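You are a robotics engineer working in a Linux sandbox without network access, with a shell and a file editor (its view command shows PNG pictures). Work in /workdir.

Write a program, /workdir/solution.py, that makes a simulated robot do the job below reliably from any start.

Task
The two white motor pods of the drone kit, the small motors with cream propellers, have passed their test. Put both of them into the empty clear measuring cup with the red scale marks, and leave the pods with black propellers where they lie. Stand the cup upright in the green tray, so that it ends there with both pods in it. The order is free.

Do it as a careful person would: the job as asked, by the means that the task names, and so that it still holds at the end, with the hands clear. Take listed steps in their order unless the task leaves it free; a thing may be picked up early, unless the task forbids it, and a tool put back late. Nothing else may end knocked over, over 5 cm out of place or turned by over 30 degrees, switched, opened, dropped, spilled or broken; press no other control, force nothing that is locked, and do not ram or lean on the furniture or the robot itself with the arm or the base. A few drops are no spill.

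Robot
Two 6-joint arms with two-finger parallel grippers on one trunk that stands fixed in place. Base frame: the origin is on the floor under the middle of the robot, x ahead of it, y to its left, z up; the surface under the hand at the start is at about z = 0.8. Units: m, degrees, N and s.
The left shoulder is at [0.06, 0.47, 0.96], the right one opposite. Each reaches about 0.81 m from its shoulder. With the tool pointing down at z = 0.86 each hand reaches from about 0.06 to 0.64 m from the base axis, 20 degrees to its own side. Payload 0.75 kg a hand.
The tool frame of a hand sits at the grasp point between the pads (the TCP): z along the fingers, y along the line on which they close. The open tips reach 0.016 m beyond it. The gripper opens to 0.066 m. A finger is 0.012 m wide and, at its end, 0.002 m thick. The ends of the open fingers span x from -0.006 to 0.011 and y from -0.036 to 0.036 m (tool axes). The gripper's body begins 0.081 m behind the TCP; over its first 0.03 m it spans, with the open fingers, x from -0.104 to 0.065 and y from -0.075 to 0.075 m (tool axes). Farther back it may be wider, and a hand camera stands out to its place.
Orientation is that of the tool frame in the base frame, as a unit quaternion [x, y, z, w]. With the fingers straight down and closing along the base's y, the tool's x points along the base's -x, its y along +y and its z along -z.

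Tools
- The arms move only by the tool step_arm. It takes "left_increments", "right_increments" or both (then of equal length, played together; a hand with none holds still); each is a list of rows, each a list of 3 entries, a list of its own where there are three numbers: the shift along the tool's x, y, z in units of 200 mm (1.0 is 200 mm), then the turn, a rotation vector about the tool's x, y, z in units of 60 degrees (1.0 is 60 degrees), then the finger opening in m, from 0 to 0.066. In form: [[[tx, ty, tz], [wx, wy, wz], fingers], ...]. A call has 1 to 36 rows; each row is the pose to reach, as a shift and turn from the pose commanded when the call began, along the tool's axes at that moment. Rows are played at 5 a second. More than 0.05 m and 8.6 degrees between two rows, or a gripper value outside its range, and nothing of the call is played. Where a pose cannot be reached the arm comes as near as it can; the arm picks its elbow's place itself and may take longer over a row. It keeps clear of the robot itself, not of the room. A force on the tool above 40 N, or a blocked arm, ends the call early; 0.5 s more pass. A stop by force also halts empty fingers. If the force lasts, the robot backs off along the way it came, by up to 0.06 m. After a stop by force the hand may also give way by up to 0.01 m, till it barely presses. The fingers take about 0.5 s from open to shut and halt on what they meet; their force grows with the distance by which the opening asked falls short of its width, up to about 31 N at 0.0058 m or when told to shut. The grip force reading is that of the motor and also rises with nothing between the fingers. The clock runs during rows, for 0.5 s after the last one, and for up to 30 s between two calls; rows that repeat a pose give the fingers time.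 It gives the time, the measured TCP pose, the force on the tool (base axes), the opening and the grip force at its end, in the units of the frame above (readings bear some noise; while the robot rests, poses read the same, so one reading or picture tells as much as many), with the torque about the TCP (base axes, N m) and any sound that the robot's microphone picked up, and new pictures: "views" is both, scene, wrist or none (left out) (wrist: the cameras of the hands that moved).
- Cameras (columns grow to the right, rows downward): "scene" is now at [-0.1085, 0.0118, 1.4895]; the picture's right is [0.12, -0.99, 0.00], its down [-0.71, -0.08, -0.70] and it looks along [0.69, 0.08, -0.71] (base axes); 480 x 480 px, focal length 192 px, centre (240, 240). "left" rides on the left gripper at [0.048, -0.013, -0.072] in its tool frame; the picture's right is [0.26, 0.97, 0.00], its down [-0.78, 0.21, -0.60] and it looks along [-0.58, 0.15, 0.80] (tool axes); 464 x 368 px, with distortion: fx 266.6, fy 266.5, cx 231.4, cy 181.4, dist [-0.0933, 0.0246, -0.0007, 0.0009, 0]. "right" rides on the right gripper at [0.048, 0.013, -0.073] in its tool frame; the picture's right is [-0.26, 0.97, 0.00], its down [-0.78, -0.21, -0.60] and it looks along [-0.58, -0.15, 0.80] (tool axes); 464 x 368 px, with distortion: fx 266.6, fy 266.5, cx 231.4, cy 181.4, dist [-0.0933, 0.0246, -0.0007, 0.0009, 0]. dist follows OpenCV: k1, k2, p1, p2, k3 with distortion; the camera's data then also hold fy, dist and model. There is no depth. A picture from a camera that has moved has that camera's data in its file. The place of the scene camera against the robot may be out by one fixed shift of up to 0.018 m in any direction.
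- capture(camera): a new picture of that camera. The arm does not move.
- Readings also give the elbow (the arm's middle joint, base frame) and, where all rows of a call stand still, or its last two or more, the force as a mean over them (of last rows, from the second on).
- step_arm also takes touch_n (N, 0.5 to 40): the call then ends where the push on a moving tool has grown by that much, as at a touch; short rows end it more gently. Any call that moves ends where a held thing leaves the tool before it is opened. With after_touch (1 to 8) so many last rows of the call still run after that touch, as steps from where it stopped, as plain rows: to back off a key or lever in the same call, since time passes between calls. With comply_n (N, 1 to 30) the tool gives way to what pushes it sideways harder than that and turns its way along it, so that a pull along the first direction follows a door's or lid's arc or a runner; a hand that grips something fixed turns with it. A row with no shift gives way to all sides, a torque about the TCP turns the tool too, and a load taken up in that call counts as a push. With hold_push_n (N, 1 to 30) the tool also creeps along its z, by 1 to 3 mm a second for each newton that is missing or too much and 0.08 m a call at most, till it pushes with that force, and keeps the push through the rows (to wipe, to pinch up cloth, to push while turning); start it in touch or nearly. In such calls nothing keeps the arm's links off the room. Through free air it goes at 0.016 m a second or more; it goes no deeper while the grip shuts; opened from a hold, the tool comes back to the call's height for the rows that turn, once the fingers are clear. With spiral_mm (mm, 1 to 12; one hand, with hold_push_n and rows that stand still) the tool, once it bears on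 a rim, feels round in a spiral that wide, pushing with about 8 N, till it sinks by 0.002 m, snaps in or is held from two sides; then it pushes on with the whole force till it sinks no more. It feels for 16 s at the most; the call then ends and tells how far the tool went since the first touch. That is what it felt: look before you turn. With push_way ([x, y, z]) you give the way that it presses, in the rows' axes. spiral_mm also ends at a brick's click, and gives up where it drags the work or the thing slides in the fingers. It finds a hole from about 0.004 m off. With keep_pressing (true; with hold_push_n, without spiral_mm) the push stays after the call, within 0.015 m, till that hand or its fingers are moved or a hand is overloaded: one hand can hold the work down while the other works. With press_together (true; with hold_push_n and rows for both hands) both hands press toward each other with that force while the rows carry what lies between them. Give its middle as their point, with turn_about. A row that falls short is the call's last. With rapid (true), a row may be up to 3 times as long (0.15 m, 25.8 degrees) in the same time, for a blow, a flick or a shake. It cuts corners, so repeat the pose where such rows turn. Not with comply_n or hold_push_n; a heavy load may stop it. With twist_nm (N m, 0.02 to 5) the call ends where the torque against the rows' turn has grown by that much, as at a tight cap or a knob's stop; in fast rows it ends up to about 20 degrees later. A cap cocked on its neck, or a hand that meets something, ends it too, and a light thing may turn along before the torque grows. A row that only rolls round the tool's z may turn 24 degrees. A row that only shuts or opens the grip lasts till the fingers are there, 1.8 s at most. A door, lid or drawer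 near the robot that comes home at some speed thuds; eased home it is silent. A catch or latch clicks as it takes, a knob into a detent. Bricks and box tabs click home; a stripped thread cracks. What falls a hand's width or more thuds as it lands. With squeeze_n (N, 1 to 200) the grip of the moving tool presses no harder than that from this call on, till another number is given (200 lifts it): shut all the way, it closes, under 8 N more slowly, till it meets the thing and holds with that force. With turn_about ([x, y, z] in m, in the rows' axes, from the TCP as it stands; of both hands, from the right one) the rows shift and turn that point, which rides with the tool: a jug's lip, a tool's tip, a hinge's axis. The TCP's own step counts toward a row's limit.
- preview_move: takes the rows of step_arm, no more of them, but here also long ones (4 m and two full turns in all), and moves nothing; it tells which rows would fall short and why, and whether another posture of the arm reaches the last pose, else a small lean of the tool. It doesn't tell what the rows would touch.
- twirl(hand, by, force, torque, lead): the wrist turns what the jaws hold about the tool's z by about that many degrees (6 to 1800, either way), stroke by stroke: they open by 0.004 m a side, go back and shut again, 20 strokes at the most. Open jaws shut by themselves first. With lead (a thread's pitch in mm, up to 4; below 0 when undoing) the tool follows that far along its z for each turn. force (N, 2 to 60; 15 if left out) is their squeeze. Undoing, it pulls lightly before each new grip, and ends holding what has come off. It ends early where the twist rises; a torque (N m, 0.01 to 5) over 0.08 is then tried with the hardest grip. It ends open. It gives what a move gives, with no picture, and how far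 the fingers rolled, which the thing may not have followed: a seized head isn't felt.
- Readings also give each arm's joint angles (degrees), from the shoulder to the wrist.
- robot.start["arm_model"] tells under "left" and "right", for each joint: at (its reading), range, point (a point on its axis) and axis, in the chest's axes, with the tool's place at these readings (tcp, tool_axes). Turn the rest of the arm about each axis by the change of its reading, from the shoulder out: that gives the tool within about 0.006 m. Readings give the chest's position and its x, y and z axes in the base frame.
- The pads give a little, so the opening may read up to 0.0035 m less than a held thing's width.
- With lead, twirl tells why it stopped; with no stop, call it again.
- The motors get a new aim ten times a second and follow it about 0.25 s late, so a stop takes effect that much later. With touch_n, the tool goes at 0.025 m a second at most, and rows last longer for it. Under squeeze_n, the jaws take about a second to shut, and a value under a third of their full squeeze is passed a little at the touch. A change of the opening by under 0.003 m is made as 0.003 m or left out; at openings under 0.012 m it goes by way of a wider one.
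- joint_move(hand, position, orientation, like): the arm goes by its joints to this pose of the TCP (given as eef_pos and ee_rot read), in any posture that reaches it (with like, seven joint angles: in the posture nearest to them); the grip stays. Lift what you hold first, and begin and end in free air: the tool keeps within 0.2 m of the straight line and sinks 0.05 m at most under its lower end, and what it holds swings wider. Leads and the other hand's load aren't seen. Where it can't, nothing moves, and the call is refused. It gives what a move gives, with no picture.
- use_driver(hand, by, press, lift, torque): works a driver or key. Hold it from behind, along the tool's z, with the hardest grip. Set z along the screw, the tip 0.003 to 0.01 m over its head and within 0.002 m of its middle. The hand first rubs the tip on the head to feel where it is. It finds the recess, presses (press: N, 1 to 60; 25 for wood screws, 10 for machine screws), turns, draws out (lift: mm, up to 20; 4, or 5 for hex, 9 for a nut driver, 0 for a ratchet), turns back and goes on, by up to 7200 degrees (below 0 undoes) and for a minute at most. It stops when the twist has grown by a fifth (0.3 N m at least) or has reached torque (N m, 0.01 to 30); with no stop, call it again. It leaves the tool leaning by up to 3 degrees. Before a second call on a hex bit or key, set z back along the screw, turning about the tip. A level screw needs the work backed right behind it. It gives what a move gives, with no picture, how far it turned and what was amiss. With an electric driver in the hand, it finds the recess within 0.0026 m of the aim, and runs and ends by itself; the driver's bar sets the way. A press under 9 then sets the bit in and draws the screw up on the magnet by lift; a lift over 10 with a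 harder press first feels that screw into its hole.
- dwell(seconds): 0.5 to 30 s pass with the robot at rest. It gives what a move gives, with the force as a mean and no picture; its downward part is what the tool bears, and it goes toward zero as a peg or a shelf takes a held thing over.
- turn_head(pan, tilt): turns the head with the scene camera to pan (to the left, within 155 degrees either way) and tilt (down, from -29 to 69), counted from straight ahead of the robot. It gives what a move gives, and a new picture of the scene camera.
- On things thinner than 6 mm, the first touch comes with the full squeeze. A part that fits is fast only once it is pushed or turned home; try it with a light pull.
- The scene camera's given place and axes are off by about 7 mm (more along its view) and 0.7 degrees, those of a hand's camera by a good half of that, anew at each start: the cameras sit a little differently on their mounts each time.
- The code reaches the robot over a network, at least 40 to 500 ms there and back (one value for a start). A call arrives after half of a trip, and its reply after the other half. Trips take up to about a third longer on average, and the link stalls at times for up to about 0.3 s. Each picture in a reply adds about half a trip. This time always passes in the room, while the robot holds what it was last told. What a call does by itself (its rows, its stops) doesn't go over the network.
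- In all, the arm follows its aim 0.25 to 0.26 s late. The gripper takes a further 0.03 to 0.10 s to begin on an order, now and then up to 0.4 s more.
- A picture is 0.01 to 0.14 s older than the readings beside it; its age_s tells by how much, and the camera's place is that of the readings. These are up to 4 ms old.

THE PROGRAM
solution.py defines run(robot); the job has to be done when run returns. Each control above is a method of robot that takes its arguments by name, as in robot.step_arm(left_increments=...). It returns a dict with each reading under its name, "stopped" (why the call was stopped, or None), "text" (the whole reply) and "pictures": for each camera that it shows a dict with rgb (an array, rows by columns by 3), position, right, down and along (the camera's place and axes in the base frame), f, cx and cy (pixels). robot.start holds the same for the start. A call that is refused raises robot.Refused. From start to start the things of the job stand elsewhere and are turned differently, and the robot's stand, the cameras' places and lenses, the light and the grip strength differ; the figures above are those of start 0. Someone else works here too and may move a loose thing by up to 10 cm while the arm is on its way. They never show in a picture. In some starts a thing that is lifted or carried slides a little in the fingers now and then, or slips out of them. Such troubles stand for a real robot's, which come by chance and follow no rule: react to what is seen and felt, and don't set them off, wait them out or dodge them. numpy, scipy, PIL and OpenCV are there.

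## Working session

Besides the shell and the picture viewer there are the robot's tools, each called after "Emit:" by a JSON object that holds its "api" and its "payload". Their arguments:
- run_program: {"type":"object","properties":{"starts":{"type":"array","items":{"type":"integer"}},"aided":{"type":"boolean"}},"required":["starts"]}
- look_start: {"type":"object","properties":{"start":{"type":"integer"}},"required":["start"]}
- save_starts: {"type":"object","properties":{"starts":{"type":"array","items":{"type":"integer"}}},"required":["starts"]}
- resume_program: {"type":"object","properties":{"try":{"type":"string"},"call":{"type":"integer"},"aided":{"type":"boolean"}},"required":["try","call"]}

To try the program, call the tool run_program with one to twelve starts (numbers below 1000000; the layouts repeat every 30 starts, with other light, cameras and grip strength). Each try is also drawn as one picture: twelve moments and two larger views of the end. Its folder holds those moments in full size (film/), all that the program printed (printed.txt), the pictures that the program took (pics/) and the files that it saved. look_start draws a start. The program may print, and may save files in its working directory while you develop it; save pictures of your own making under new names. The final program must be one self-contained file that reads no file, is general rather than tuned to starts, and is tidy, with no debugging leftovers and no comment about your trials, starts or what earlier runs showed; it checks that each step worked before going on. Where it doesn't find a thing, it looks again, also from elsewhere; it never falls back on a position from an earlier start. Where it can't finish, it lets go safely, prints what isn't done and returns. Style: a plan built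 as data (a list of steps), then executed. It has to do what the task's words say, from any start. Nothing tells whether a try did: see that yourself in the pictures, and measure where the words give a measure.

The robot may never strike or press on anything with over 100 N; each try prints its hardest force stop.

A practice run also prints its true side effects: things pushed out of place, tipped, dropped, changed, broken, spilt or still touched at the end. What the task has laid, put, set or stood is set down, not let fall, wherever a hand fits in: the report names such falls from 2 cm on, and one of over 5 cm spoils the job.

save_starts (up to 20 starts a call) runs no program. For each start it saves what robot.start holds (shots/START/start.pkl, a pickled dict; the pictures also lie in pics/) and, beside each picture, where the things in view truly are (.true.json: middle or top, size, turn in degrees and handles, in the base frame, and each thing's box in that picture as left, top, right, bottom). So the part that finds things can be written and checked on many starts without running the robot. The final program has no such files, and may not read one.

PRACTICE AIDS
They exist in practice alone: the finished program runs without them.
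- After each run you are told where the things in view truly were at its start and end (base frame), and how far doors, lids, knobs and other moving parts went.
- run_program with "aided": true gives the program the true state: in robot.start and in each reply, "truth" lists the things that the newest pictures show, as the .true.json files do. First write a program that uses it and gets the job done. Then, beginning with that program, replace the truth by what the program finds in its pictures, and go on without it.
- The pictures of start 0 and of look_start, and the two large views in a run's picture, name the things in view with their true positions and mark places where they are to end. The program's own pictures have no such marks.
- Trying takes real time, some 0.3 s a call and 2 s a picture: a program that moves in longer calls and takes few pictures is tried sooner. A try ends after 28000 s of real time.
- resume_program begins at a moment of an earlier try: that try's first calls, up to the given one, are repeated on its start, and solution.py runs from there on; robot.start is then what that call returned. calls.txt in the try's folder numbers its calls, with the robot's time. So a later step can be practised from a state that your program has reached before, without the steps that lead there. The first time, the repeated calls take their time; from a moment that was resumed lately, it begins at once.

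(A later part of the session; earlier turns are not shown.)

```bash
cd /workdir; cat src/a_geometry.py src/b_cameras.py
```

```text
import cv2
import numpy as np
from scipy import ndimage
from scipy.optimize import least_squares, minimize
from scipy.sparse import coo_matrix
from scipy.spatial import cKDTree
from scipy.spatial.transform import Rotation

TABLE = 0.8
UP = np.array([0.0, 0.0, 1.0])
SHOULDER = {"left": np.array([0.06, 0.47, 0.96]), "right": np.array([0.06, -0.47, 0.96])}
MIRROR = {"left": -1.0, "right": 1.0}
ELBOW_OFFSET, UPPER_ARM, FOREARM, HAND = 0.05955, 0.3, 0.3, 0.19973
WIDE_OPEN = 0.066


class Trouble(Exception):
    """A step of the job could not be done."""


# ---------------------------------------------------------------- geometry

def unit(v):
    v = np.asarray(v, float)
    return v / np.maximum(np.linalg.norm(v, axis=-1, keepdims=True), 1e-12)


def turn(axis, degrees):
    """Rotation matrices about base axis 0, 1 or 2; degrees may be an array."""
    a = np.radians(np.asarray(degrees, float))
    i, j = (axis + 1) % 3, (axis + 2) % 3
    m = np.zeros(a.shape + (3, 3))
    m[..., axis, axis] = 1.0
    m[..., i, i] = m[..., j, j] = np.cos(a)
    m[..., j, i] = np.sin(a)
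    m[..., i, j] = -np.sin(a)
    return m


def spin(vector):
    return Rotation.from_rotvec(vector).as_matrix()


def spin_of(matrix):
    return Rotation.from_matrix(matrix).as_rotvec()


def angle_between(a, b):
    return np.degrees(np.arccos(np.clip((np.sum(a * b, axis=(-1, -2)) - 1) / 2, -1, 1)))


def flipped(m):
    return np.swapaxes(m, -1, -2)


def tool_axes(azimuth, tilt, roll=0.0):
    """Fingers down, leaning by tilt toward azimuth, then rolled about their own axis."""
    return turn(2, azimuth) @ turn(1, 180.0 - np.asarray(tilt, float)) @ turn(2, roll)


def bearing(side, point):
    d = np.asarray(point)[:2] - SHOULDER[side][:2]
    return np.degrees(np.arctan2(d[1], d[0]))


def forward(side, q):
    """Tool place and axes for six joint angles (degrees)."""
    q, s = np.asarray(q, float), MIRROR[side]
    axes = turn(2, s * q[..., 0]) @ turn(1, q[..., 1])
    place = SHOULDER[side] + axes @ np.array([ELBOW_OFFSET, 0.0, UPPER_ARM])
    axes = axes @ turn(1, q[..., 2])
    place = place + axes[..., 2] * FOREARM
    axes = axes @ turn(2, s * q[..., 3]) @ turn(1, q[..., 4]) @ turn(2, s * q[..., 5])
    return place + axes[..., 2] * HAND, axes


def inverse(side, place, axes):
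    """Joint angles for a tool pose; out of reach the elbow comes out straight."""
    s = MIRROR[side]
    w = place - axes[..., 2] * HAND - SHOULDER[side]
    upper, lean = np.hypot(ELBOW_OFFSET, UPPER_ARM), np.arctan2(ELBOW_OFFSET, UPPER_ARM)
    waist, out = np.degrees(np.arctan2(w[..., 1], w[..., 0])), np.hypot(w[..., 0], w[..., 1])
    bend = np.arccos(np.clip((out ** 2 + w[..., 2] ** 2 - upper ** 2 - FOREARM ** 2) / (2 * upper * FOREARM), -1, 1))
    shoulder = np.arctan2(out, w[..., 2]) - np.arctan2(FOREARM * np.sin(bend), upper + FOREARM * np.cos(bend)) - lean
    shoulder, elbow = np.degrees(shoulder), np.degrees(bend + lean)
    m = flipped(turn(2, waist) @ turn(1, shoulder + elbow)) @ axes
    wrist = np.degrees([np.arctan2(m[..., 1, 2], m[..., 0, 2]), np.arccos(np.clip(m[..., 2, 2], -1, 1)),
                        np.arctan2(m[..., 2, 1], -m[..., 2, 0])])
    return np.stack([s * waist, shoulder, elbow, s * wrist[0], wrist[1], s * wrist[2]], -1)


JOINT_LOW = np.array([-120.0, -60.0, 12.0, -150.0, 4.0, -173.0])
JOINT_HIGH = np.array([120.0, 70.0, 170.0, 150.0, 124.0, 173.0])


def joint_room(q):
    """Degrees left to the nearest joint limit or singular posture."""
    return np.minimum(q - JOINT_LOW, JOINT_HIGH - q).min(-1)


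# ---------------------------------------------------------------- cameras

def camera_axes(picture):
    u, _, vt = np.linalg.svd(np.stack([picture["right"], picture["down"], picture["along"]], 1))
    return u @ vt


class View:
    """One picture with its lens and its best known pose."""

    def __init__(self, picture):
        self.rgb = np.ascontiguousarray(picture["rgb"][..., :3]).astype(np.uint8)
        self.focal = np.array([picture["f"], picture.get("fy", picture["f"])], float)
        self.centre = np.array([picture["cx"], picture["cy"]], float)
        self.dist = np.array(picture.get("dist", np.zeros(5)), float)
        self.place, self.axes = np.array(picture["position"], float), camera_axes(picture)
        self.free, self.cache = np.ones(self.rgb.shape[:2], np.uint8), {}

    def pixels(self, local):
        depth = np.maximum(local[..., 2], 2e-3)
        x, y = local[..., 0] / depth, local[..., 1] / depth
        k1, k2, p1, p2 = self.dist[:4].tolist()
        r2 = np.minimum(x * x + y * y, 2.2)
        gain = 1 + r2 * (k1 + r2 * k2)
        (fx, fy), (cx, cy), gain = self.focal.tolist(), self.centre.tolist(), gain + 2 * (p1 * y + p2 * x)
        return np.stack([(x * gain + p2 * r2) * fx + cx, (y * gain + p1 * r2) * fy + cy], -1)

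    def project(self, points):
        return self.pixels((points - self.place.astype(points.dtype)) @ self.axes.astype(points.dtype))

    def local_rays(self, uv):
        lens = np.array([[self.focal[0], 0, self.centre[0]], [0, self.focal[1], self.centre[1]], [0, 0, 1]])
        flat = cv2.undistortPointsIter(np.asarray(uv, float).reshape(-1, 1, 2), lens, self.dist, None, None,
                                       (3, 20, 1e-9)).reshape(-1, 2)
        return np.c_[flat, np.ones(len(flat))]

    def on_plane(self, uv, height=TABLE):
        rays = self.local_rays(uv) @ self.axes.T
        return self.place + rays * ((self.place[2] - height) / np.maximum(-rays[:, 2:], 1e-3))

    def sees(self, uv):
        """Whether these pixels are in the picture and not hidden by the fingers."""
        rows, columns = self.free.shape
        u, v = np.rint(uv[..., 0]).astype(int), np.rint(uv[..., 1]).astype(int)
        inside = (u >= 1) & (v >= 1) & (u < columns - 1) & (v < rows - 1)
        return inside & (self.free[np.clip(v, 0, rows - 1), np.clip(u, 0, columns - 1)] > 0)


def sample(image, uv):
    """Bilinear lookup at any array of pixels."""
    flat = np.asarray(uv, np.float32).reshape(-1, 2)
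    padded = np.zeros((-(-len(flat) // 1024) * 1024, 2), np.float32)
    padded[:len(flat)] = flat
    out = cv2.remap(image, padded.reshape(-1, 1024, 2), None, cv2.INTER_LINEAR, borderMode=cv2.BORDER_REPLICATE)
    return out.reshape((-1,) + image.shape[2:])[:len(flat)].reshape(uv.shape[:-1] + image.shape[2:])


def table_grid(middle, half, step, height=TABLE):
    g = np.arange(-half, half + step / 2, step)
    x, y = np.meshgrid(middle[0] - g, middle[1] - g, indexing="ij")
    return np.stack([x, y, np.full_like(x, height)], -1)


def table_features(view):
    """Small marks on the table, described as seen from straight above."""
    rise = view.place[2] - TABLE
    step = float(np.clip(rise / 270, 0.0006, 0.0012))
    ahead = view.axes[:2, 2] / max(-view.axes[2, 2], 0.7)
    grid = table_grid(view.place[:2] + 0.5 * rise * ahead, min(1.5 * rise, 0.42), step)
    uv = view.project(grid)
    offset = grid - view.place
    distance = np.linalg.norm(offset, axis=-1)
    usable = view.sees(uv) & (rise > 0.45 * distance) & (offset @ view.axes[:, 2] > 0.3 * distance)
    flat = cv2.remap(view.rgb, uv.astype(np.float32), None, cv2.INTER_CUBIC, borderMode=cv2.BORDER_REPLICATE)
    grey = cv2.cvtColor(flat, cv2.COLOR_RGB2GRAY)
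    sift = cv2.SIFT_create(nfeatures=1800, contrastThreshold=0.01)
    found = sift.detect(grey, cv2.erode(usable.astype(np.uint8), np.ones((11, 11))))
    found = list({(round(k.pt[0]), round(k.pt[1])): k for k in found if k.size < 14}.values())
    if len(found) < 10:
        return None
    for k in found:
        k.angle = 0
    found, looks = sift.compute(grey, found)
    at = np.array([k.pt for k in found]) - 0.25
    spots = grid[0, 0] - step * np.c_[at[:, 1], at[:, 0], np.zeros(len(at))]
    around = sample(cv2.medianBlur(flat, 11), at).astype(float)
    on_mat = around[:, 2] > 1.05 * around[:, :2].max(1)
    return view.local_rays(view.project(spots)), looks, on_mat


class Eye:
    """A hand camera that learns its mount and the arm's joint offsets from what it sees."""

    SPREAD = np.r_[0.7, 0.7, 0.7, 3.0, 3.0, 3.0, [0.003] * 3, np.radians([0.3] * 3), np.radians([0.3] * 2), 0.002]
    WOBBLE = np.r_[[0.0004] * 3, np.radians([0.08] * 3)]

    def __init__(self, side, start):
        self.side = side
        model, picture = start["arm_model"][side], start["pictures"][side]
        place, axes = forward(side, np.delete(model["at"], 2))
        self.mount_place = axes.T @ (np.array(picture["position"]) - place)
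        self.mount_axes = axes.T @ camera_axes(picture)
        self.errors = np.zeros(len(self.SPREAD))
        self.views, self.keys, self.pairs = [], [], []

    def mount(self, errors=None):
        errors = self.errors if errors is None else errors
        return self.mount_place + errors[6:9], spin(errors[9:12]) @ self.mount_axes

    def tool_pose(self, q, errors=None):
        """Where the tool truly is when the joints read q."""
        errors = self.errors if errors is None else errors
        place, axes = forward(self.side, q + errors[:6])
        lean = spin([errors[12], errors[13], 0.0])
        return (place - SHOULDER[self.side]) @ lean.T + SHOULDER[self.side] + errors[14] * UP, lean @ axes

    def joints_for(self, place, axes):
        """The joint readings at which the tool truly has this pose."""
        lean = spin([self.errors[12], self.errors[13], 0.0])
        place = (place - self.errors[14] * UP - SHOULDER[self.side]) @ lean + SHOULDER[self.side]
        return inverse(self.side, place, lean.T @ axes) - self.errors[:6]

    def camera_pose(self, q, errors=None):
        place, axes = self.tool_pose(q, errors)
        offset, mount = self.mount(errors)
        return place + axes @ offset, axes @ mount

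    def add(self, picture, opening, q=None, learn=True):
        view = View(picture)
        if q is None:
            axes = view.axes @ self.mount_axes.T
            q = inverse(self.side, view.place - axes @ self.mount_place, axes)
        view.q, view.opening, view.correction = q, opening, np.zeros(6)
        view.place, view.axes = self.camera_pose(q)
        self.mask_fingers(view)
        self.views.append(view)
        if learn:
            self.link(view)
        return view

    def mask_fingers(self, view):
        offset, mount = self.mount()
        for corners in finger_corners(view.opening):
            for a, b in zip(corners, corners[1:]):
                ring = np.concatenate([a, b])
                dense = (ring[:, None] + (ring[None] - ring[:, None])[None] * np.linspace(0, 1, 6)[:, None, None, None])
                local = (dense.reshape(-1, 3) - offset) @ mount
                local = local[local[:, 2] > 0.004]
                if len(local) > 2:
                    uv = np.clip(view.pixels(local), -3000, 3000)
                    cv2.fillConvexPoly(view.free, cv2.convexHull(np.rint(uv).astype(np.int32)), 0)

    def link(self, view):
        """Match the view's table marks with those of the most helpful earlier views."""
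        view.marks = table_features(view)
        if view.marks is None:
            return
        here = self.spots(view)
        near = sorted(self.keys, key=lambda k: np.linalg.norm(np.median(self.spots(k), 0) - np.median(here, 0)))
        for other in near[:7]:
            there = self.spots(other)
            a, b = view.marks[1], other.marks[1]
            cost = (a * a).sum(1)[:, None] + (b * b).sum(1) - 2 * a @ b.T
            apart = (here * here).sum(1)[:, None] + (there * there).sum(1) - 2 * here @ there.T
            cost[apart > (0.06 if len(self.pairs) < 10 else 0.025) ** 2] = 1e9
            two = np.argpartition(cost, 1, axis=1)[:, :2]
            best, second = np.take_along_axis(cost, two, 1).T
            i = np.flatnonzero((best < 0.6 * second) & (best < 320 ** 2))
            if len(i) < 12:
                continue
            _, agree = cv2.findHomography(here[i, :2], there[two[i, 0], :2], cv2.RANSAC, 0.0025)
            if agree is None or agree.sum() < 12:
                continue
            i = i[agree[:, 0] > 0]
            i = i[np.linspace(0, len(i) - 1, min(len(i), 90)).astype(int)]
            j = two[i, 0]
            self.pairs.append((len(self.keys), self.keys.index(other), view.marks[0][i], other.marks[0][j],
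                               view.marks[2][i] & other.marks[2][j]))
        self.keys.append(view)

    @staticmethod
    def spots(view):
        rays = view.marks[0] @ view.axes.T
        return view.place + rays * ((view.place[2] - TABLE) / -rays[:, 2:])

    def calibrate(self):
        """Choose the errors, and a small correction for each view, with which matched marks fall together."""
        if not self.pairs:
            return
        q = np.array([k.q for k in self.keys])
        ends = [np.concatenate([np.full(len(p[2]), p[n]) for p in self.pairs]) for n in (0, 1)]
        rays = [np.concatenate([p[n] for p in self.pairs]) for n in (2, 3)]
        on_mat = np.concatenate([p[4] for p in self.pairs])
        share = np.concatenate([np.full(len(p[2]), min(1.0, 15.0 / len(p[2]))) for p in self.pairs])

        def landing(places, axes, end):
            ray = np.einsum("nij,nj->ni", axes[ends[end]], rays[end])
            slope, rise = ray[:, :2] / np.maximum(-ray[:, 2:], 0.05), places[ends[end], 2:] - TABLE
            return places[ends[end], :2] + slope * rise, slope, rise[:, 0] * np.sqrt(1 + (slope ** 2).sum(1))

        def misfit(a, b):
            gap, parallax = a[0] - b[0], a[1] - b[1]
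            way, lever = unit(parallax), np.linalg.norm(parallax, axis=1)
            noise = 0.00005 + 0.0006 * (a[2] + b[2])
            along = (gap * way).sum(1) - np.where(on_mat, 0.0, 0.002) * lever
            return np.r_[(gap[:, 0] * way[:, 1] - gap[:, 1] * way[:, 0]) / noise,
                         along / np.hypot(noise, lever * np.where(on_mat, 0.0002, 0.02))]

        def shifted(pose, by):
            return pose[0] + by[..., :3], spin(by[..., 3:]) @ pose[1]

        errors, own = self.errors.copy(), np.array([k.correction for k in self.keys])
        rows = np.arange(2 * len(share))
        for width in (30, 10, 4, 2, 1.5, 1.5) if len(self.keys) < 6 else (6, 2, 1.5):
            modelled = self.camera_pose(q, errors)
            pose = shifted(modelled, own)
            a, b = landing(*pose, 0), landing(*pose, 1)
            r = misfit(a, b)
            weight = np.tile(share, 2) / (1 + (r / width) ** 2)
            slope = 0
            for n, nudge in enumerate(np.eye(6) * 1e-6):
                near = shifted(pose, nudge)
                for end, changed in enumerate((misfit(landing(*near, 0), b), misfit(a, landing(*near, 1)))):
                    slope = slope + coo_matrix(((changed - r) * 1e6, (rows, 6 * np.tile(ends[end], 2) + n)),
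                                               shape=(len(r), own.size)).tocsr()
            chain = []
            for nudge in np.diag(self.SPREAD * 1e-3):
                near = self.camera_pose(q, errors + nudge)
                chain.append(np.c_[near[0] - modelled[0], spin_of(near[1] @ flipped(modelled[1]))].ravel() * 1e3)
            chain = np.c_[np.array(chain).T, np.diag(np.tile(self.WOBBLE, len(q)))]
            normal = chain.T @ (slope.T @ slope.multiply(weight[:, None])).toarray() @ chain
            scaled = np.r_[errors / self.SPREAD, (own / self.WOBBLE).ravel()]
            scaled -= np.linalg.solve(normal + np.eye(len(scaled)), chain.T @ (slope.T @ (weight * r)) + scaled)
            errors, own = scaled[:len(errors)] * self.SPREAD, scaled[len(errors):].reshape(-1, 6) * self.WOBBLE
        self.errors, self.scatter = errors, float(np.median(np.abs(r)))
        for view, correction in zip(self.keys, own):
            view.correction = correction
        for view in self.views:
            view.place, view.axes = shifted(self.camera_pose(view.q), view.correction)


# Cross-sections of a finger: distance back from the tip, half width, inner and outer face.
FINGER = np.array([[0.0, 0.006, 0.0, 0.002], [0.048, 0.0235, 0.003, 0.021],
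                   [0.052, 0.025, 0.003, 0.0255], [0.067, 0.031, 0.004, 0.026], [0.097, 0.022, 0.006, 0.027]])
TIP = 0.016


def finger_corners(opening):
    """For each finger and cross-section the four corners, in the tool frame."""
    return np.array([[[[sx * half, side * (opening / 2 + face), TIP - back] for sx in (-1, 1) for face in (inner, outer)]
                      for back, half, inner, outer in FINGER] for side in (-1, 1)])
```

```bash
cd /workdir; cat src/c_arms.py src/c_hand.py src/d_cup.py
```

```text
# ---------------------------------------------------------------- arms

CRUISE = 0.1


def joint_play(q):
    """How far each soft joint rests from its aim after moving up (first row) or down (second row)."""
    upper, fore = np.sin(np.radians([q[1] + 11.2, q[1] + q[2]]))
    return np.array([[-0.17, -1.1 + 0.4 * upper + 1.25 * fore, -0.15, -0.2, -0.25, -0.29],
                     [0.17, -0.1 + 1.55 * upper + 1.85 * fore, 1.0, 0.15, 0.3, 0.25]])


def between(start, end, shares):
    """Poses on the straight way from one pose to another."""
    shares = np.asarray(shares, float)[:, None]
    return start[0] + shares * (end[0] - start[0]), spin(shares * spin_of(end[1] @ start[1].T)) @ start[1]


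class Arm:
    """One arm with its gripper and camera; poses are true poses as far as the camera has learned them."""

    def __init__(self, robot, side):
        self.robot, self.side, self.eye = robot, side, Eye(side, robot.start)
        self.take(robot.start)
        self.aim, self.opening = None, min(self.width, WIDE_OPEN)
        self.way, self.learned = np.zeros(6, int), np.zeros((2, 6))

    def take(self, reply):
        axes = Rotation.from_quat(reply[self.side + "_ee_rot"]).as_matrix()
        self.q = inverse(self.side, np.array(reply[self.side + "_eef_pos"]), axes)
        self.width, self.squeeze = reply[self.side + "_grip_width"], reply[self.side + "_finger_force"]
        self.stopped = reply.get("stopped")

    @property
    def pose(self):
        return self.eye.tool_pose(self.q)

    def anchor(self):
        """Command the present posture outright, so that later rows start from a known aim."""
        aim = self.q - joint_play(self.q).mean(0)
        place, axes = forward(self.side, aim)
        self.take(self.robot.joint_move(hand=self.side, position=place.tolist(), like=np.insert(aim, 2, 0).tolist(),
                                        orientation=Rotation.from_matrix(axes).as_quat().tolist()))
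        self.aim = aim

    def send(self, aims, **options):
        """Play joint aims as rows of step_arm; False if a call was stopped."""
        dense = [self.aim]
        for aim in aims:
            a, b = forward(self.side, dense[-1]), forward(self.side, aim)
            parts = int(max(np.linalg.norm(b[0] - a[0]) / 0.04, angle_between(a[1], b[1]) / 7.0)) + 1
            dense.extend(np.linspace(dense[-1], aim, parts + 1)[1:])
        for first in range(0, len(dense) - 1, 22):
            places, axes = forward(self.side, np.array(dense[first:first + 23]))
            shifts = (places[1:] - places[0]) @ axes[0] / 0.2
            turns = np.degrees(spin_of(axes[0].T @ axes[1:])) / 60
            rows = [[s.tolist(), t.tolist(), float(self.opening)] for s, t in zip(shifts, turns)]
            self.take(self.robot.step_arm(**{self.side + "_increments": rows}, **options))
            self.aim = dense[first + len(rows)]
            if self.stopped:
                self.aim = self.q
                return False
        return True

    def follow(self, path, free=True, **options):
        """Move through joint readings, aiming past the play of each joint."""
        if self.aim is None:
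            self.anchor()
        aims, at, aim, moved = [], self.q, self.aim, np.zeros(6, bool)
        for q in path:
            moves = np.abs(q - at) > 0.05
            self.way = np.where(moves, q < at, self.way).astype(int)
            past = (joint_play(q) + self.learned)[self.way, np.arange(6)]
            if not aims:
                aims.append(np.where(moves, at - past, aim))
            at, aim, moved = np.where(moves, q, at), np.where(moves, q - past, aim), moved | moves
            aims.append(aim)
        if not self.send(aims + [aim] * 2, **options):
            return False
        if free:
            self.learned[self.way, np.arange(6)] += np.where(moved, 0.8 * (self.q - at), 0.0)
            self.learned = np.clip(self.learned, -0.7, 0.7)
        return True

    def travel(self, q, step=0.04, load=np.zeros((1, 3))):
        """Swing to these joint readings, rising midway as far as needed to keep hand and load above everything."""
        places, _ = forward(self.side, np.linspace(self.q, q, 9))
        length = np.linalg.norm(np.diff(places, axis=0), axis=1).sum()
        shares = np.linspace(0, 1, int(max(length / step, np.abs(q - self.q).max() / (170 * step))) + 2)[:, None]
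        for rise in range(0, 30, 2):
            path = self.q + shares * (q - self.q) - rise * np.sin(np.pi * shares) * np.eye(6)[1]
            places, axes = self.eye.tool_pose(path)
            low = np.min([*hand_heights(places, axes, self.opening), places[:, 2] - TABLE + (axes[:, 2] @ load.T).min(1)], 0)
            if low.min() > min(CRUISE, low[0], low[-1]) - 0.003:
                break
        return self.follow(path[1:])

    def slide(self, pose, step=0.01, free=True, **options):
        """Go to a pose in a straight line."""
        here = self.pose
        rows = int(max(np.linalg.norm(pose[0] - here[0]) / step, angle_between(pose[1], here[1]) / (300 * step))) + 1
        return self.follow(self.eye.joints_for(*between(here, pose, np.arange(1, rows + 1) / rows)), free, **options)

    def settle(self, pose, within=0.0008, tries=4):
        """Take out what the soft joints have left of a move."""
        for _ in range(tries):
            here = self.pose
            if np.linalg.norm(pose[0] - here[0]) < within and angle_between(pose[1], here[1]) < 1.0:
                break
            self.slide(pose)

    def grip(self, opening, rows=4, **options):
        self.opening = float(np.clip(opening, 0.0, WIDE_OPEN))
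        if self.aim is None:
            self.anchor()
        return self.send([self.aim] * rows, **options)

    def look(self, learn=True):
        picture = self.robot.capture(camera=self.side)["pictures"][self.side]
        return self.eye.add(picture, self.width, learn=learn)

    def viewpoints(self, target, distance, count, slant=42):
        """Postures from which the camera sees a place from directions as different as the arm allows."""
        side, tilt, roll = (g.ravel() for g in np.meshgrid(np.arange(-60, 61, 20), np.arange(0, 61, 6), np.arange(-165, 166, 15)))
        axes = tool_axes(bearing(self.side, target) + side, tilt, roll)
        offset, mount = self.eye.mount()
        sight = axes @ mount @ unit([0.0, -0.1, 1.0])
        places = target - distance * sight - axes @ offset
        q = self.eye.joints_for(places, axes)
        fine = (joint_room(q) > 8) & (np.minimum(*hand_heights(places, axes, WIDE_OPEN)) > CRUISE - 0.005)
        fine &= (-sight[:, 2] > np.cos(np.radians(slant))) & (np.abs(q[:, 3]) < 75)
        q, sight, chosen = q[fine], sight[fine], []
        apart = -sight[:, 2]
        while len(chosen) < min(count, len(q)):
            chosen.append(np.argmax(apart - 0.0006 * np.abs(q[:, 3])))
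            apart = np.linalg.norm(sight[:, None] - sight[chosen], axis=-1).min(1)
        tour = sorted(q[chosen], key=lambda posture: posture[5])
        return tour[::-1] if tour and abs(tour[-1][5] - self.q[5]) < abs(tour[0][5] - self.q[5]) else tour


# Lower and upper corners, in the tool frame, of the gripper's slide, camera, motor and wrist.
HAND_BOXES = np.array([[[-0.028, -0.077, -0.115], [0.028, 0.077, -0.08]], [[0.02, -0.036, -0.115], [0.068, 0.036, -0.064]],
                       [[-0.105, -0.036, -0.14], [0.0, 0.036, -0.08]], [[-0.04, -0.04, -0.25], [0.04, 0.04, -0.11]]])


def box_distance(gaps):
    return np.linalg.norm(np.maximum(gaps, 0), axis=-1) + np.minimum(gaps.max(-1), 0)


def hand_clearance(local, opening):
    """Rough distance from the gripper of points given in the tool frame (below zero: inside)."""
    x, y, back = local[..., 0], np.abs(local[..., 1]) - opening / 2, TIP - local[..., 2]
    half, inner, outer = (np.interp(back, FINGER[:, 0], FINGER[:, n]) for n in (1, 2, 3))
    gap = box_distance(np.stack([np.maximum(-back, back - 0.1), 0.94 * (np.abs(x) - half),
                                 np.maximum(inner - y, 0.92 * (y - outer))], -1))
    for low, high in HAND_BOXES:
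        gap = np.minimum(gap, box_distance(np.maximum(low - local, local - high)))
    return gap


def hand_heights(place, axes, opening):
    """Height over the table of the lowest point of the fingers, and of the rest of the hand."""
    rise = axes[..., 2, :]
    fingers = (rise @ finger_corners(opening).reshape(-1, 3).T).min(-1)
    body = (rise[..., None, None, :] * HAND_BOXES).min(-2).sum(-1).min(-1)
    return place[..., 2] + fingers - TABLE, place[..., 2] + body - TABLE


# ---------------------------------------------------------------- the cup

CUP_HEIGHT, CUP_FOOT, CUP_RIM, CUP_WALL = 0.08, 0.0238, 0.029, 0.001


def cup_radius(height):
    return CUP_FOOT + (CUP_RIM - CUP_FOOT) * height / CUP_HEIGHT


def cup_edges(view, spots, floor, reach, count):
    """For cups at these spots: how well the darker inside of their sides and near foot shows, and how much is in view."""
    if "light" not in view.cache:
        view.cache["light"] = cv2.GaussianBlur(np.log(view.rgb.astype(np.float32).mean(-1) + 10), (0, 0), 0.7)
    to_camera = view.place[:2] - spots
    apart = np.linalg.norm(to_camera, axis=1)[:, None]
    graze = np.arccos(np.minimum(cup_radius(view.place[2] - floor) / np.maximum(apart, 1e-6), 1.0))
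    side, foot = np.linspace(0.006, 0.07, count), np.linspace(-0.85, 0.85, count)
    height = np.r_[side, side, 0 * foot]
    angle = np.arctan2(to_camera[:, 1:], to_camera[:, :1]) + graze * np.r_[np.ones(count), -np.ones(count), foot]
    margin = np.maximum(reach, 1.3 * np.hypot(apart, view.place[2] - floor - 0.04) / view.focal[0])
    ends = []
    for radius in (cup_radius(height) + margin, cup_radius(height) - margin):
        ends.append(view.project(np.stack([spots[:, :1] + radius * np.cos(angle), spots[:, 1:] + radius * np.sin(angle),
                                           floor + height + 0 * angle], -1)))
    seen = view.sees(ends[0]) & view.sees(ends[1]) & (graze > 0.7)
    step = np.tanh((sample(view.cache["light"], ends[0]) - sample(view.cache["light"], ends[1])) / 0.15)
    return (step * seen).mean(1), seen.mean(1)


def cup_score(views, spots, floor, reach, count):
    edges, seen = np.sum([cup_edges(view, spots, floor, reach, count) for view in views], 0)
    return edges / (seen + 0.5)


def locate_cup(views, near, half, floor=TABLE):
    """The best place for the cup within a square, and how well it fits there."""
    spots = table_grid(near, half, 0.003)[..., :2].reshape(-1, 2)
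    spot = spots[np.argmax(cup_score(views, spots, floor, 0.002, 6))]
    for step in (0.001, 0.0003):
        spots = table_grid(spot, 3 * step, step)[..., :2].reshape(-1, 2)
        score = cup_score(views, spots, floor, 0.0, 20)
        weight = np.maximum(score - score.max() + 0.03, 0)
        spot = weight @ spots / weight.sum()
    return np.r_[spot, floor], float(score.max())
```

```bash
cd /workdir; cat src/e_pods.py; cat dev/mod.py dev/xlib.py dev/mk.sh dev/e8.py dev/rp.py
```

```text
# ---------------------------------------------------------------- the pods
# A pod's frame has its origin at the propeller's hub, z along the shaft and x toward the middle of the guard.

GUARD_RADIUS, GUARD_LEVEL, GUARD_SPAN, BLADE_LEVEL = 0.034, 0.002, 55.0, -0.0015
POD_MIDDLE, POD_BALANCE = np.array([0.015, 0.0, -0.0185]), np.array([0.003, 0.0, -0.018])
BODY = np.array([[-39, 3.9], [-36, 4.6], [-31, 5.1], [-26, 5.4], [-20, 5.5], [-15, 5.7], [-11, 3.7], [-7, 3.7]]) / 1000


def guard_arc(degrees):
    a = np.radians(degrees)
    return np.stack([GUARD_RADIUS * np.cos(a), GUARD_RADIUS * np.sin(a), GUARD_LEVEL + 0 * a], -1)


def struts(count):
    t = np.linspace(0.08, 0.96, count)[:, None]
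    curve = np.hstack([(1 - t) ** 3, 3 * t * (1 - t) ** 2, 3 * t * t * (1 - t), t ** 3]) @ np.array(
        [[1.4, 6.1, -19.3], [10.0, 9.0, -15.2], [25.5, 13.2, -18.6], [30.3, 15.5, 2.0]]) / 1000
    return [curve, curve * [1, -1, 1]]


def sections(line, width, depth, across=(0.1, 1.0, 0.2)):
    """Elliptic cross-sections along a line: the middle and two half axes of each."""
    way = unit(np.gradient(line, axis=0))
    second = unit(np.cross(way, across))
    return np.stack([line, np.cross(second, way) * np.reshape(width, (-1, 1)), second * np.reshape(depth, (-1, 1))], 1)


def guard_sections():
    arc = sections(guard_arc(np.linspace(1 - GUARD_SPAN, GUARD_SPAN - 1, 23)), 0.0016, 0.0007, UP)
    return np.concatenate([arc] + [sections(line, 0.0011, 0.0011) for line in struts(11)])


def body_sections():
    level = np.linspace(-0.036, -0.013, 10)
    radius = np.interp(level, BODY[:6, 0], BODY[:6, 1])
    hub = [[-0.001 * UP, 0.0027 * np.eye(3)[n], 0.0027 * np.eye(3)[n - 1]] for n in range(3)]
    return np.concatenate([sections(level[:, None] * UP, radius, radius), hub])


def blade_sections(degrees):
    out = np.linspace(0.006, 0.027, 7)
    width = np.interp(out, [0.006, 0.013, 0.02, 0.027], [0.003, 0.0043, 0.0041, 0.0028])
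    blade = sections(np.c_[out, 0 * out, BLADE_LEVEL + 0 * out], width, 0.0005, [0.0, 0.96, -0.28])
    return np.concatenate([blade @ turn(2, degrees + half).T for half in (0, 180)])


def pod_balls(blade):
    """The pod as small balls (x, y, z, radius); the first 25 are the guard's arc, the last 16 the propeller."""
    out = np.r_[np.linspace(-0.0283, -0.005, 8), np.linspace(0.005, 0.0283, 8)]
    parts = [(guard_arc(np.linspace(-GUARD_SPAN, GUARD_SPAN, 25)), 0.0012), (np.concatenate(struts(13)), 0.0012),
             (BODY[:, :1] * UP, BODY[:, 1]), (-0.001 * UP[None], 0.0026),
             (out[:, None] * turn(2, blade)[:, 0] + BLADE_LEVEL * UP, 0.0022)]
    return np.concatenate([np.c_[middles, np.broadcast_to(radius, len(middles))] for middles, radius in parts])


def climb(score, spread, rounds, count=96):
    """Random search, from zeros, for the few numbers with the best score."""
    chance, mean, scatter = np.random.default_rng(0), np.zeros(len(spread)), np.diag(np.square(spread))
    for _ in range(rounds):
        tries = chance.multivariate_normal(mean, scatter, count, method="eigh")
        best = tries[np.argsort(-score(tries))[:count // 8]]
        scatter, mean = 0.45 * scatter + 0.55 * (best - mean).T @ (best - mean) / len(best), best.mean(0)
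    return mean


def dark_and_pale(view, blur):
    """Two measures of each pixel: one high for black things, one high for white and cream things."""
    if ("tones", blur) not in view.cache:
        r, g, b = np.moveaxis(view.rgb.astype(np.float32), -1, 0)
        tones = np.stack([-np.log(0.1 * r + 0.4 * g + 0.5 * b + 10), 1.6 * np.log(r + 20) - 0.6 * np.log(b + 20)], -1)
        view.cache["tones", blur] = cv2.GaussianBlur(tones, (0, 0), 0.55 * blur)
    return view.cache["tones", blur]


class Pod:
    """A motor pod: its pose, the angle of its propeller, its colour and how well its guard showed."""

    def __init__(self, place, axes, blade=0.0, white=None):
        self.place, self.axes, self.blade, self.white, self.score = place, axes, blade, white, 0.0

    def at(self, local):
        return self.place + local @ self.axes.T

    def balls(self):
        balls = pod_balls(self.blade)
        return np.c_[self.at(balls[:, :3]), balls[:, 3]]

    def carried(self, pose):
        """The same pod, taken from the frame with this pose into the frame around it."""
        return Pod(pose[0] + pose[1] @ self.place, pose[1] @ self.axes, self.blade, self.white)

    def nudged(self, by):
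        axes = self.axes @ spin(by[..., 3:] / 0.025)
        return self.at(POD_MIDDLE) + by[..., :3] - axes @ POD_MIDDLE, axes

    def outline(self, view, parts, blur):
        """Points just outside and just inside both edges of each cross-section, as this view sees it."""
        ray = parts[:, 0] - (view.place - self.place) @ self.axes
        across = unit(np.cross(unit(np.cross(parts[:, 1], parts[:, 2])), ray))
        half = np.hypot((across * parts[:, 1]).sum(1), (across * parts[:, 2]).sum(1))
        pixel = blur * np.linalg.norm(ray, axis=1) / view.focal[0]
        inside, outside = np.maximum(half - pixel, 0), np.maximum(half, 0.6 * pixel) + pixel
        return (parts[:, 0] + np.stack([-outside, -inside, inside, outside])[..., None] * across).astype(np.float32)

    def matcher(self, views, parts, pale, blur):
        """A function that tells for many nudges how well these parts then stand out from their background."""
        outlines = [self.outline(view, parts, blur).reshape(-1, 3) for view in views]

        def match(by):
            places, axes = self.nudged(by)
            total, count = 0.0, 0.0
            for view, outline in zip(views, outlines):
                local = outline @ (flipped(axes) @ view.axes).astype(np.float32)
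                local += ((places - view.place) @ view.axes)[:, None]
                uv = view.pixels(local).reshape(len(by), 4, -1, 2)
                tones = sample(dark_and_pale(view, blur), uv)
                tone = np.where(pale, tones[..., 1], tones[..., 0])
                a, b = np.tanh(2 * (tone[:, 1] - tone[:, 0])), np.tanh(2 * (tone[:, 2] - tone[:, 3]))
                seen = view.sees(uv[:, 0]) & view.sees(uv[:, 3])
                total, count = total + ((a + b + 2 * np.minimum(a, b)) / 4 * seen).mean(1), count + seen.mean(1)
            return total / (0.75 * count + 0.25 * max(count.max(), 0.4 * len(views)))
        return match

    def shows(self, views, parts, pale):
        return float(self.matcher(views, parts, pale, 1)(np.zeros((1, 6)))[0])

    def parts(self):
        parts = guard_sections()
        guard = len(parts)
        if self.white is not None:
            parts = np.concatenate([parts, body_sections(), blade_sections(self.blade)])
        return parts, (np.arange(len(parts)) >= guard) & bool(self.white)

    def fit(self, views, blurs=(2, 1), penalty=lambda places, axes: 0.0):
        for blur in blurs:
            match = self.matcher(views, *self.parts(), blur)
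            by = climb(lambda by: match(by) - penalty(*self.nudged(by)), [0.0006 * blur] * 6,
                       7 if len(views) > 3 else 16)
            self.place, self.axes = self.nudged(by)
        self.score = self.shows(views, guard_sections(), False)
        return self

    def find_blade(self, views, white, angles):
        """The best of these propeller angles for a pod of this colour, and how well it shows."""
        scores = [self.shows(views, blade_sections(angle), white) for angle in angles]
        return float(angles[np.argmax(scores)]), max(scores)

    def find_colour(self, views):
        found = {white: self.find_blade(views, white, np.arange(-90, 90, 6)) for white in (True, False)}
        self.white = max(found, key=lambda white: found[white][1] + self.shows(views, body_sections(), white))
        self.blade, _ = self.find_blade(views, self.white, found[self.white][0] + np.arange(-4, 5, 2))


def thin_dark_lines(view):
    if "lines" not in view.cache:
        dark = dark_and_pale(view, 1)[..., 0]
        around = cv2.morphologyEx(cv2.GaussianBlur(dark, (0, 0), 1), cv2.MORPH_OPEN, np.ones((15, 15)))
        view.cache["lines"] = cv2.dilate(np.clip((dark - around) / 0.55, 0, 1), np.ones((2, 2)))
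    return view.cache["lines"]


def guess_guards(views, low, high, count):
    """Likely poses of guards in a box: arcs through the places that look dark and thin from all sides."""
    step, chance = 0.0013, np.random.default_rng(0)
    grid = np.stack(np.meshgrid(*[np.arange(a, b, step, np.float32) for a, b in zip(low, high)], indexing="ij"), -1)
    total, seen = 0.0, 0
    for view in views:
        uv = view.project(grid)
        visible = view.sees(uv)
        total, seen = total + visible * sample(thin_dark_lines(view), uv + 0.5), seen + visible
    volume = (total / np.maximum(seen + 0.3, 0.5 * len(views) + 1)).astype(np.float32)
    wide = np.pad(np.maximum(volume, ndimage.maximum_filter(volume, 3) - 0.15) ** 2, 1)

    def value(points):
        index = np.clip(np.rint((points - low) / step).astype(int) + 1, 0, np.array(wide.shape) - 1)
        return wide[index[..., 0], index[..., 1], index[..., 2]]

    peaks = np.flatnonzero(volume >= ndimage.maximum_filter(volume, 3) - 0.04)
    points = grid.reshape(-1, 3)[peaks[np.argsort(-volume.ravel()[peaks])[:2500]]]
    pairs = cKDTree(points).query_pairs(0.054, output_type="ndarray")
    a, b = points[pairs[chance.permutation(len(pairs))[:200000]].T]
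    half = np.linalg.norm(b - a, axis=1) / 2
    a, b, half = (v[half > 0.018][:40000] for v in (a, b, half))
    y = unit(b - a)
    first, swing = unit(np.cross(y, chance.normal(size=y.shape))), np.radians(np.arange(0, 360, 15))[:, None, None]
    x = np.cos(swing) * first + np.sin(swing) * np.cross(y, first)
    hubs = (a + b) / 2 - x * np.sqrt(GUARD_RADIUS ** 2 - half ** 2)[:, None]
    x, y, hubs = x.reshape(-1, 3), np.broadcast_to(y, x.shape).reshape(-1, 3), hubs.reshape(-1, 3)
    for degrees, keep in (([-14, 0, 14], 30000), (np.linspace(-40, 40, 15), 1500)):
        score = sum(value(hubs + along * x + across * y) for along, across, _ in guard_arc(np.array(degrees, float)))
        x, y, hubs = (v[np.argsort(-score)[:keep]] for v in (x, y, hubs))
    turns = np.array([turn(2, degrees) @ turn(0, flip) for degrees in range(-24, 25, 4) for flip in (0, 180)])
    axes = (np.stack([x, y, np.cross(x, y)], -1)[:, None] @ turns).reshape(-1, 3, 3)
    places = np.repeat(hubs, len(turns), 0) - GUARD_LEVEL * axes[..., 2]
    score = value(places[:, None] + guard_sections()[:, 0] @ flipped(axes)).mean(1)
    guesses = []
    while len(guesses) < count and len(score) and score.max() > 0:
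        best = np.argmax(score)
        guesses.append(Pod(places[best], axes[best]))
        score[(np.linalg.norm(places - places[best], axis=1) < 0.008) & (angle_between(axes, axes[best]) < 22)] = 0
    return guesses


def detect_pods(views, middle, half, bottom=TABLE, top=TABLE + 0.062, most=10):
    """The pods within a box, best seen first."""
    guesses = guess_guards(views, np.r_[middle[:2] - half, bottom], np.r_[middle[:2] + half, top], most)
    pods = []
    for pod in sorted((guess.fit(views, (2,)) for guess in guesses), key=lambda pod: -pod.score):
        arcs = [other.balls()[:25, :3] for other in pods]
        taken = any((cKDTree(arc).query(pod.balls()[:25, :3])[0] < 0.002).mean() > 0.5 for arc in arcs)
        if not taken and pod.fit(views, (1,)).score > LEAST_GUARD:
            pod.find_colour(views)
            pods.append(pod.fit(views, (1,)))
    return pods


LEAST_GUARD = 0.15
import glob,sys,pickle,time
sys.path.insert(0,'/workdir/dev')
for _f in sorted(glob.glob('/workdir/src/[a-z]_*.py')): exec(compile(open(_f).read(),_f,'exec'))
from data import sheet,load,plot
np.set_printoptions(suppress=True,linewidth=200,precision=4)
def start_of(n): return pickle.load(open(f'/workdir/shots/{n}/start.pkl','rb'))
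def q_of(r,side='left'): return inverse(side,np.array(r[side+'_eef_pos']),Rotation.from_quat(r[side+'_ee_rot']).as_matrix())
def show_err(e): return 'dq %s mount %s %s base %s %s'%(e[:6].round(2),(e[6:9]*1000).round(1),np.degrees(e[9:12]).round(2),np.degrees(e[12:14]).round(2),(e[14:]*1000).round(1))

import pickle
LOG=[]
def PRINT(*a):
    with open('out.txt','a') as f: print(*a,file=f)
np.set_printoptions(suppress=True,linewidth=200,precision=4)
class Spy:
    def __init__(s,robot): s.r=robot; s.start=robot.start; s.Refused=robot.Refused; s.last=robot.start; s.n=0; s.truth=robot.start.get('truth',[])
    def __getattr__(s,name):
        f=getattr(s.r,name)
        def g(**kw):
            r=f(**kw); s.n+=1; LOG.append((name,dict(r),kw))
            if 'left_eef_pos' in r: s.last=r
            if r.get('stopped'): PRINT('STOPPED',s.n,r['stopped'])
            if 'out of reach' in r.get('text','') or 'short' in r.get('text',''): PRINT('SHORT',s.n,r['text'][-300:])
            if r.get('truth'): s.truth=r['truth']
            return r
        return g
def save(): pickle.dump(LOG,open('log.pkl','wb'))
def tell(spy,names=('white','measuring cup','propeller')):
    for t in spy.truth:
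        if any(n in t['name'] for n in names): PRINT('   ',{k:v for k,v in t.items() if k in('name','centre','size','yaw','tilt','axis','now','foot_top_z')})
def rep(tag,arm,pose=None):
    h=arm.pose; r=arm.robot.last
    PRINT(arm.robot.n,tag,h[0],'' if pose is None else ('err',((h[0]-pose[0])*1000).round(1),round(float(angle_between(h[1],pose[1])),1)),'w',arm.width,arm.squeeze,'F',r[arm.side+'_ft_force'],'q',arm.q.round(0))
#!/bin/sh
cd /workdir/dev; cat ../src/[a-y]_*.py xlib.py "$@" > ../solution.py
SURVEY = [[20,12,85,0,53,-150], [35,-10,110,0,70,-50], [50,-15,118,0,65,60], [60,-18,119,0,48,150], [55,-3,104,0,49,150], [75,19,79,0,42,150], [62,19,79,0,42,150], [48,19,79,0,42,150], [32,19,79,0,42,150]]
def run(robot):
    spy=Spy(robot); L,R=Arm(spy,'left'),Arm(spy,'right'); seen={}
    def note():
        for t in spy.truth:
            if 'white clock' in t['name']: seen[tuple(t['centre'])]=1
    try:
        if R.q[0]>5: R.travel(np.r_[5,R.q[1:]])
        for k,q in enumerate(SURVEY):
            L.travel(np.array(q,float)); L.look(); note()
            if k in (3,8): L.eye.calibrate()
        PRINT(L.eye.errors,seen); c=np.mean(list(seen),0)
        for q in L.viewpoints(np.r_[c[:2],.82],0.21,8,50): L.travel(q); L.look()
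        L.eye.calibrate(); PRINT(L.eye.errors)
        cup,s=locate_cup(L.eye.views,[.38,.12],.28); PRINT(cup,s)
        for q in L.viewpoints(cup+[0,0,.06],0.18,4): L.travel(q); L.look()
        L.eye.calibrate(); PRINT(L.eye.errors)
    finally: save()
from mod import *
import os,lay
def replay(run,cal=(3,8,16),fresh=False):
    f=f'/tmp/rp_{run}.pkl'
    if os.path.exists(f) and not fresh:
        E=pickle.load(open(f,'rb')); return E
    L=pickle.load(open(f'../runs/{run}/log.pkl','rb')); n=int(run.split('start')[1])
    st=pickle.load(open(f'../runs/{run}/start.pkl','rb')) if os.path.exists(f'../runs/{run}/start.pkl') else start_of(n)
    E=Eye('left',st); w=.066
    for e in L:
        w=e[1].get('left_grip_width',w)
        if e[0]=='capture':
            v=E.add(e[1]['pictures']['left'],w); v.truth=e[1].get('truth')
            if len(E.views)-1 in cal: E.calibrate()
    E.calibrate(); pickle.dump(E,open(f,'wb')); return E
```

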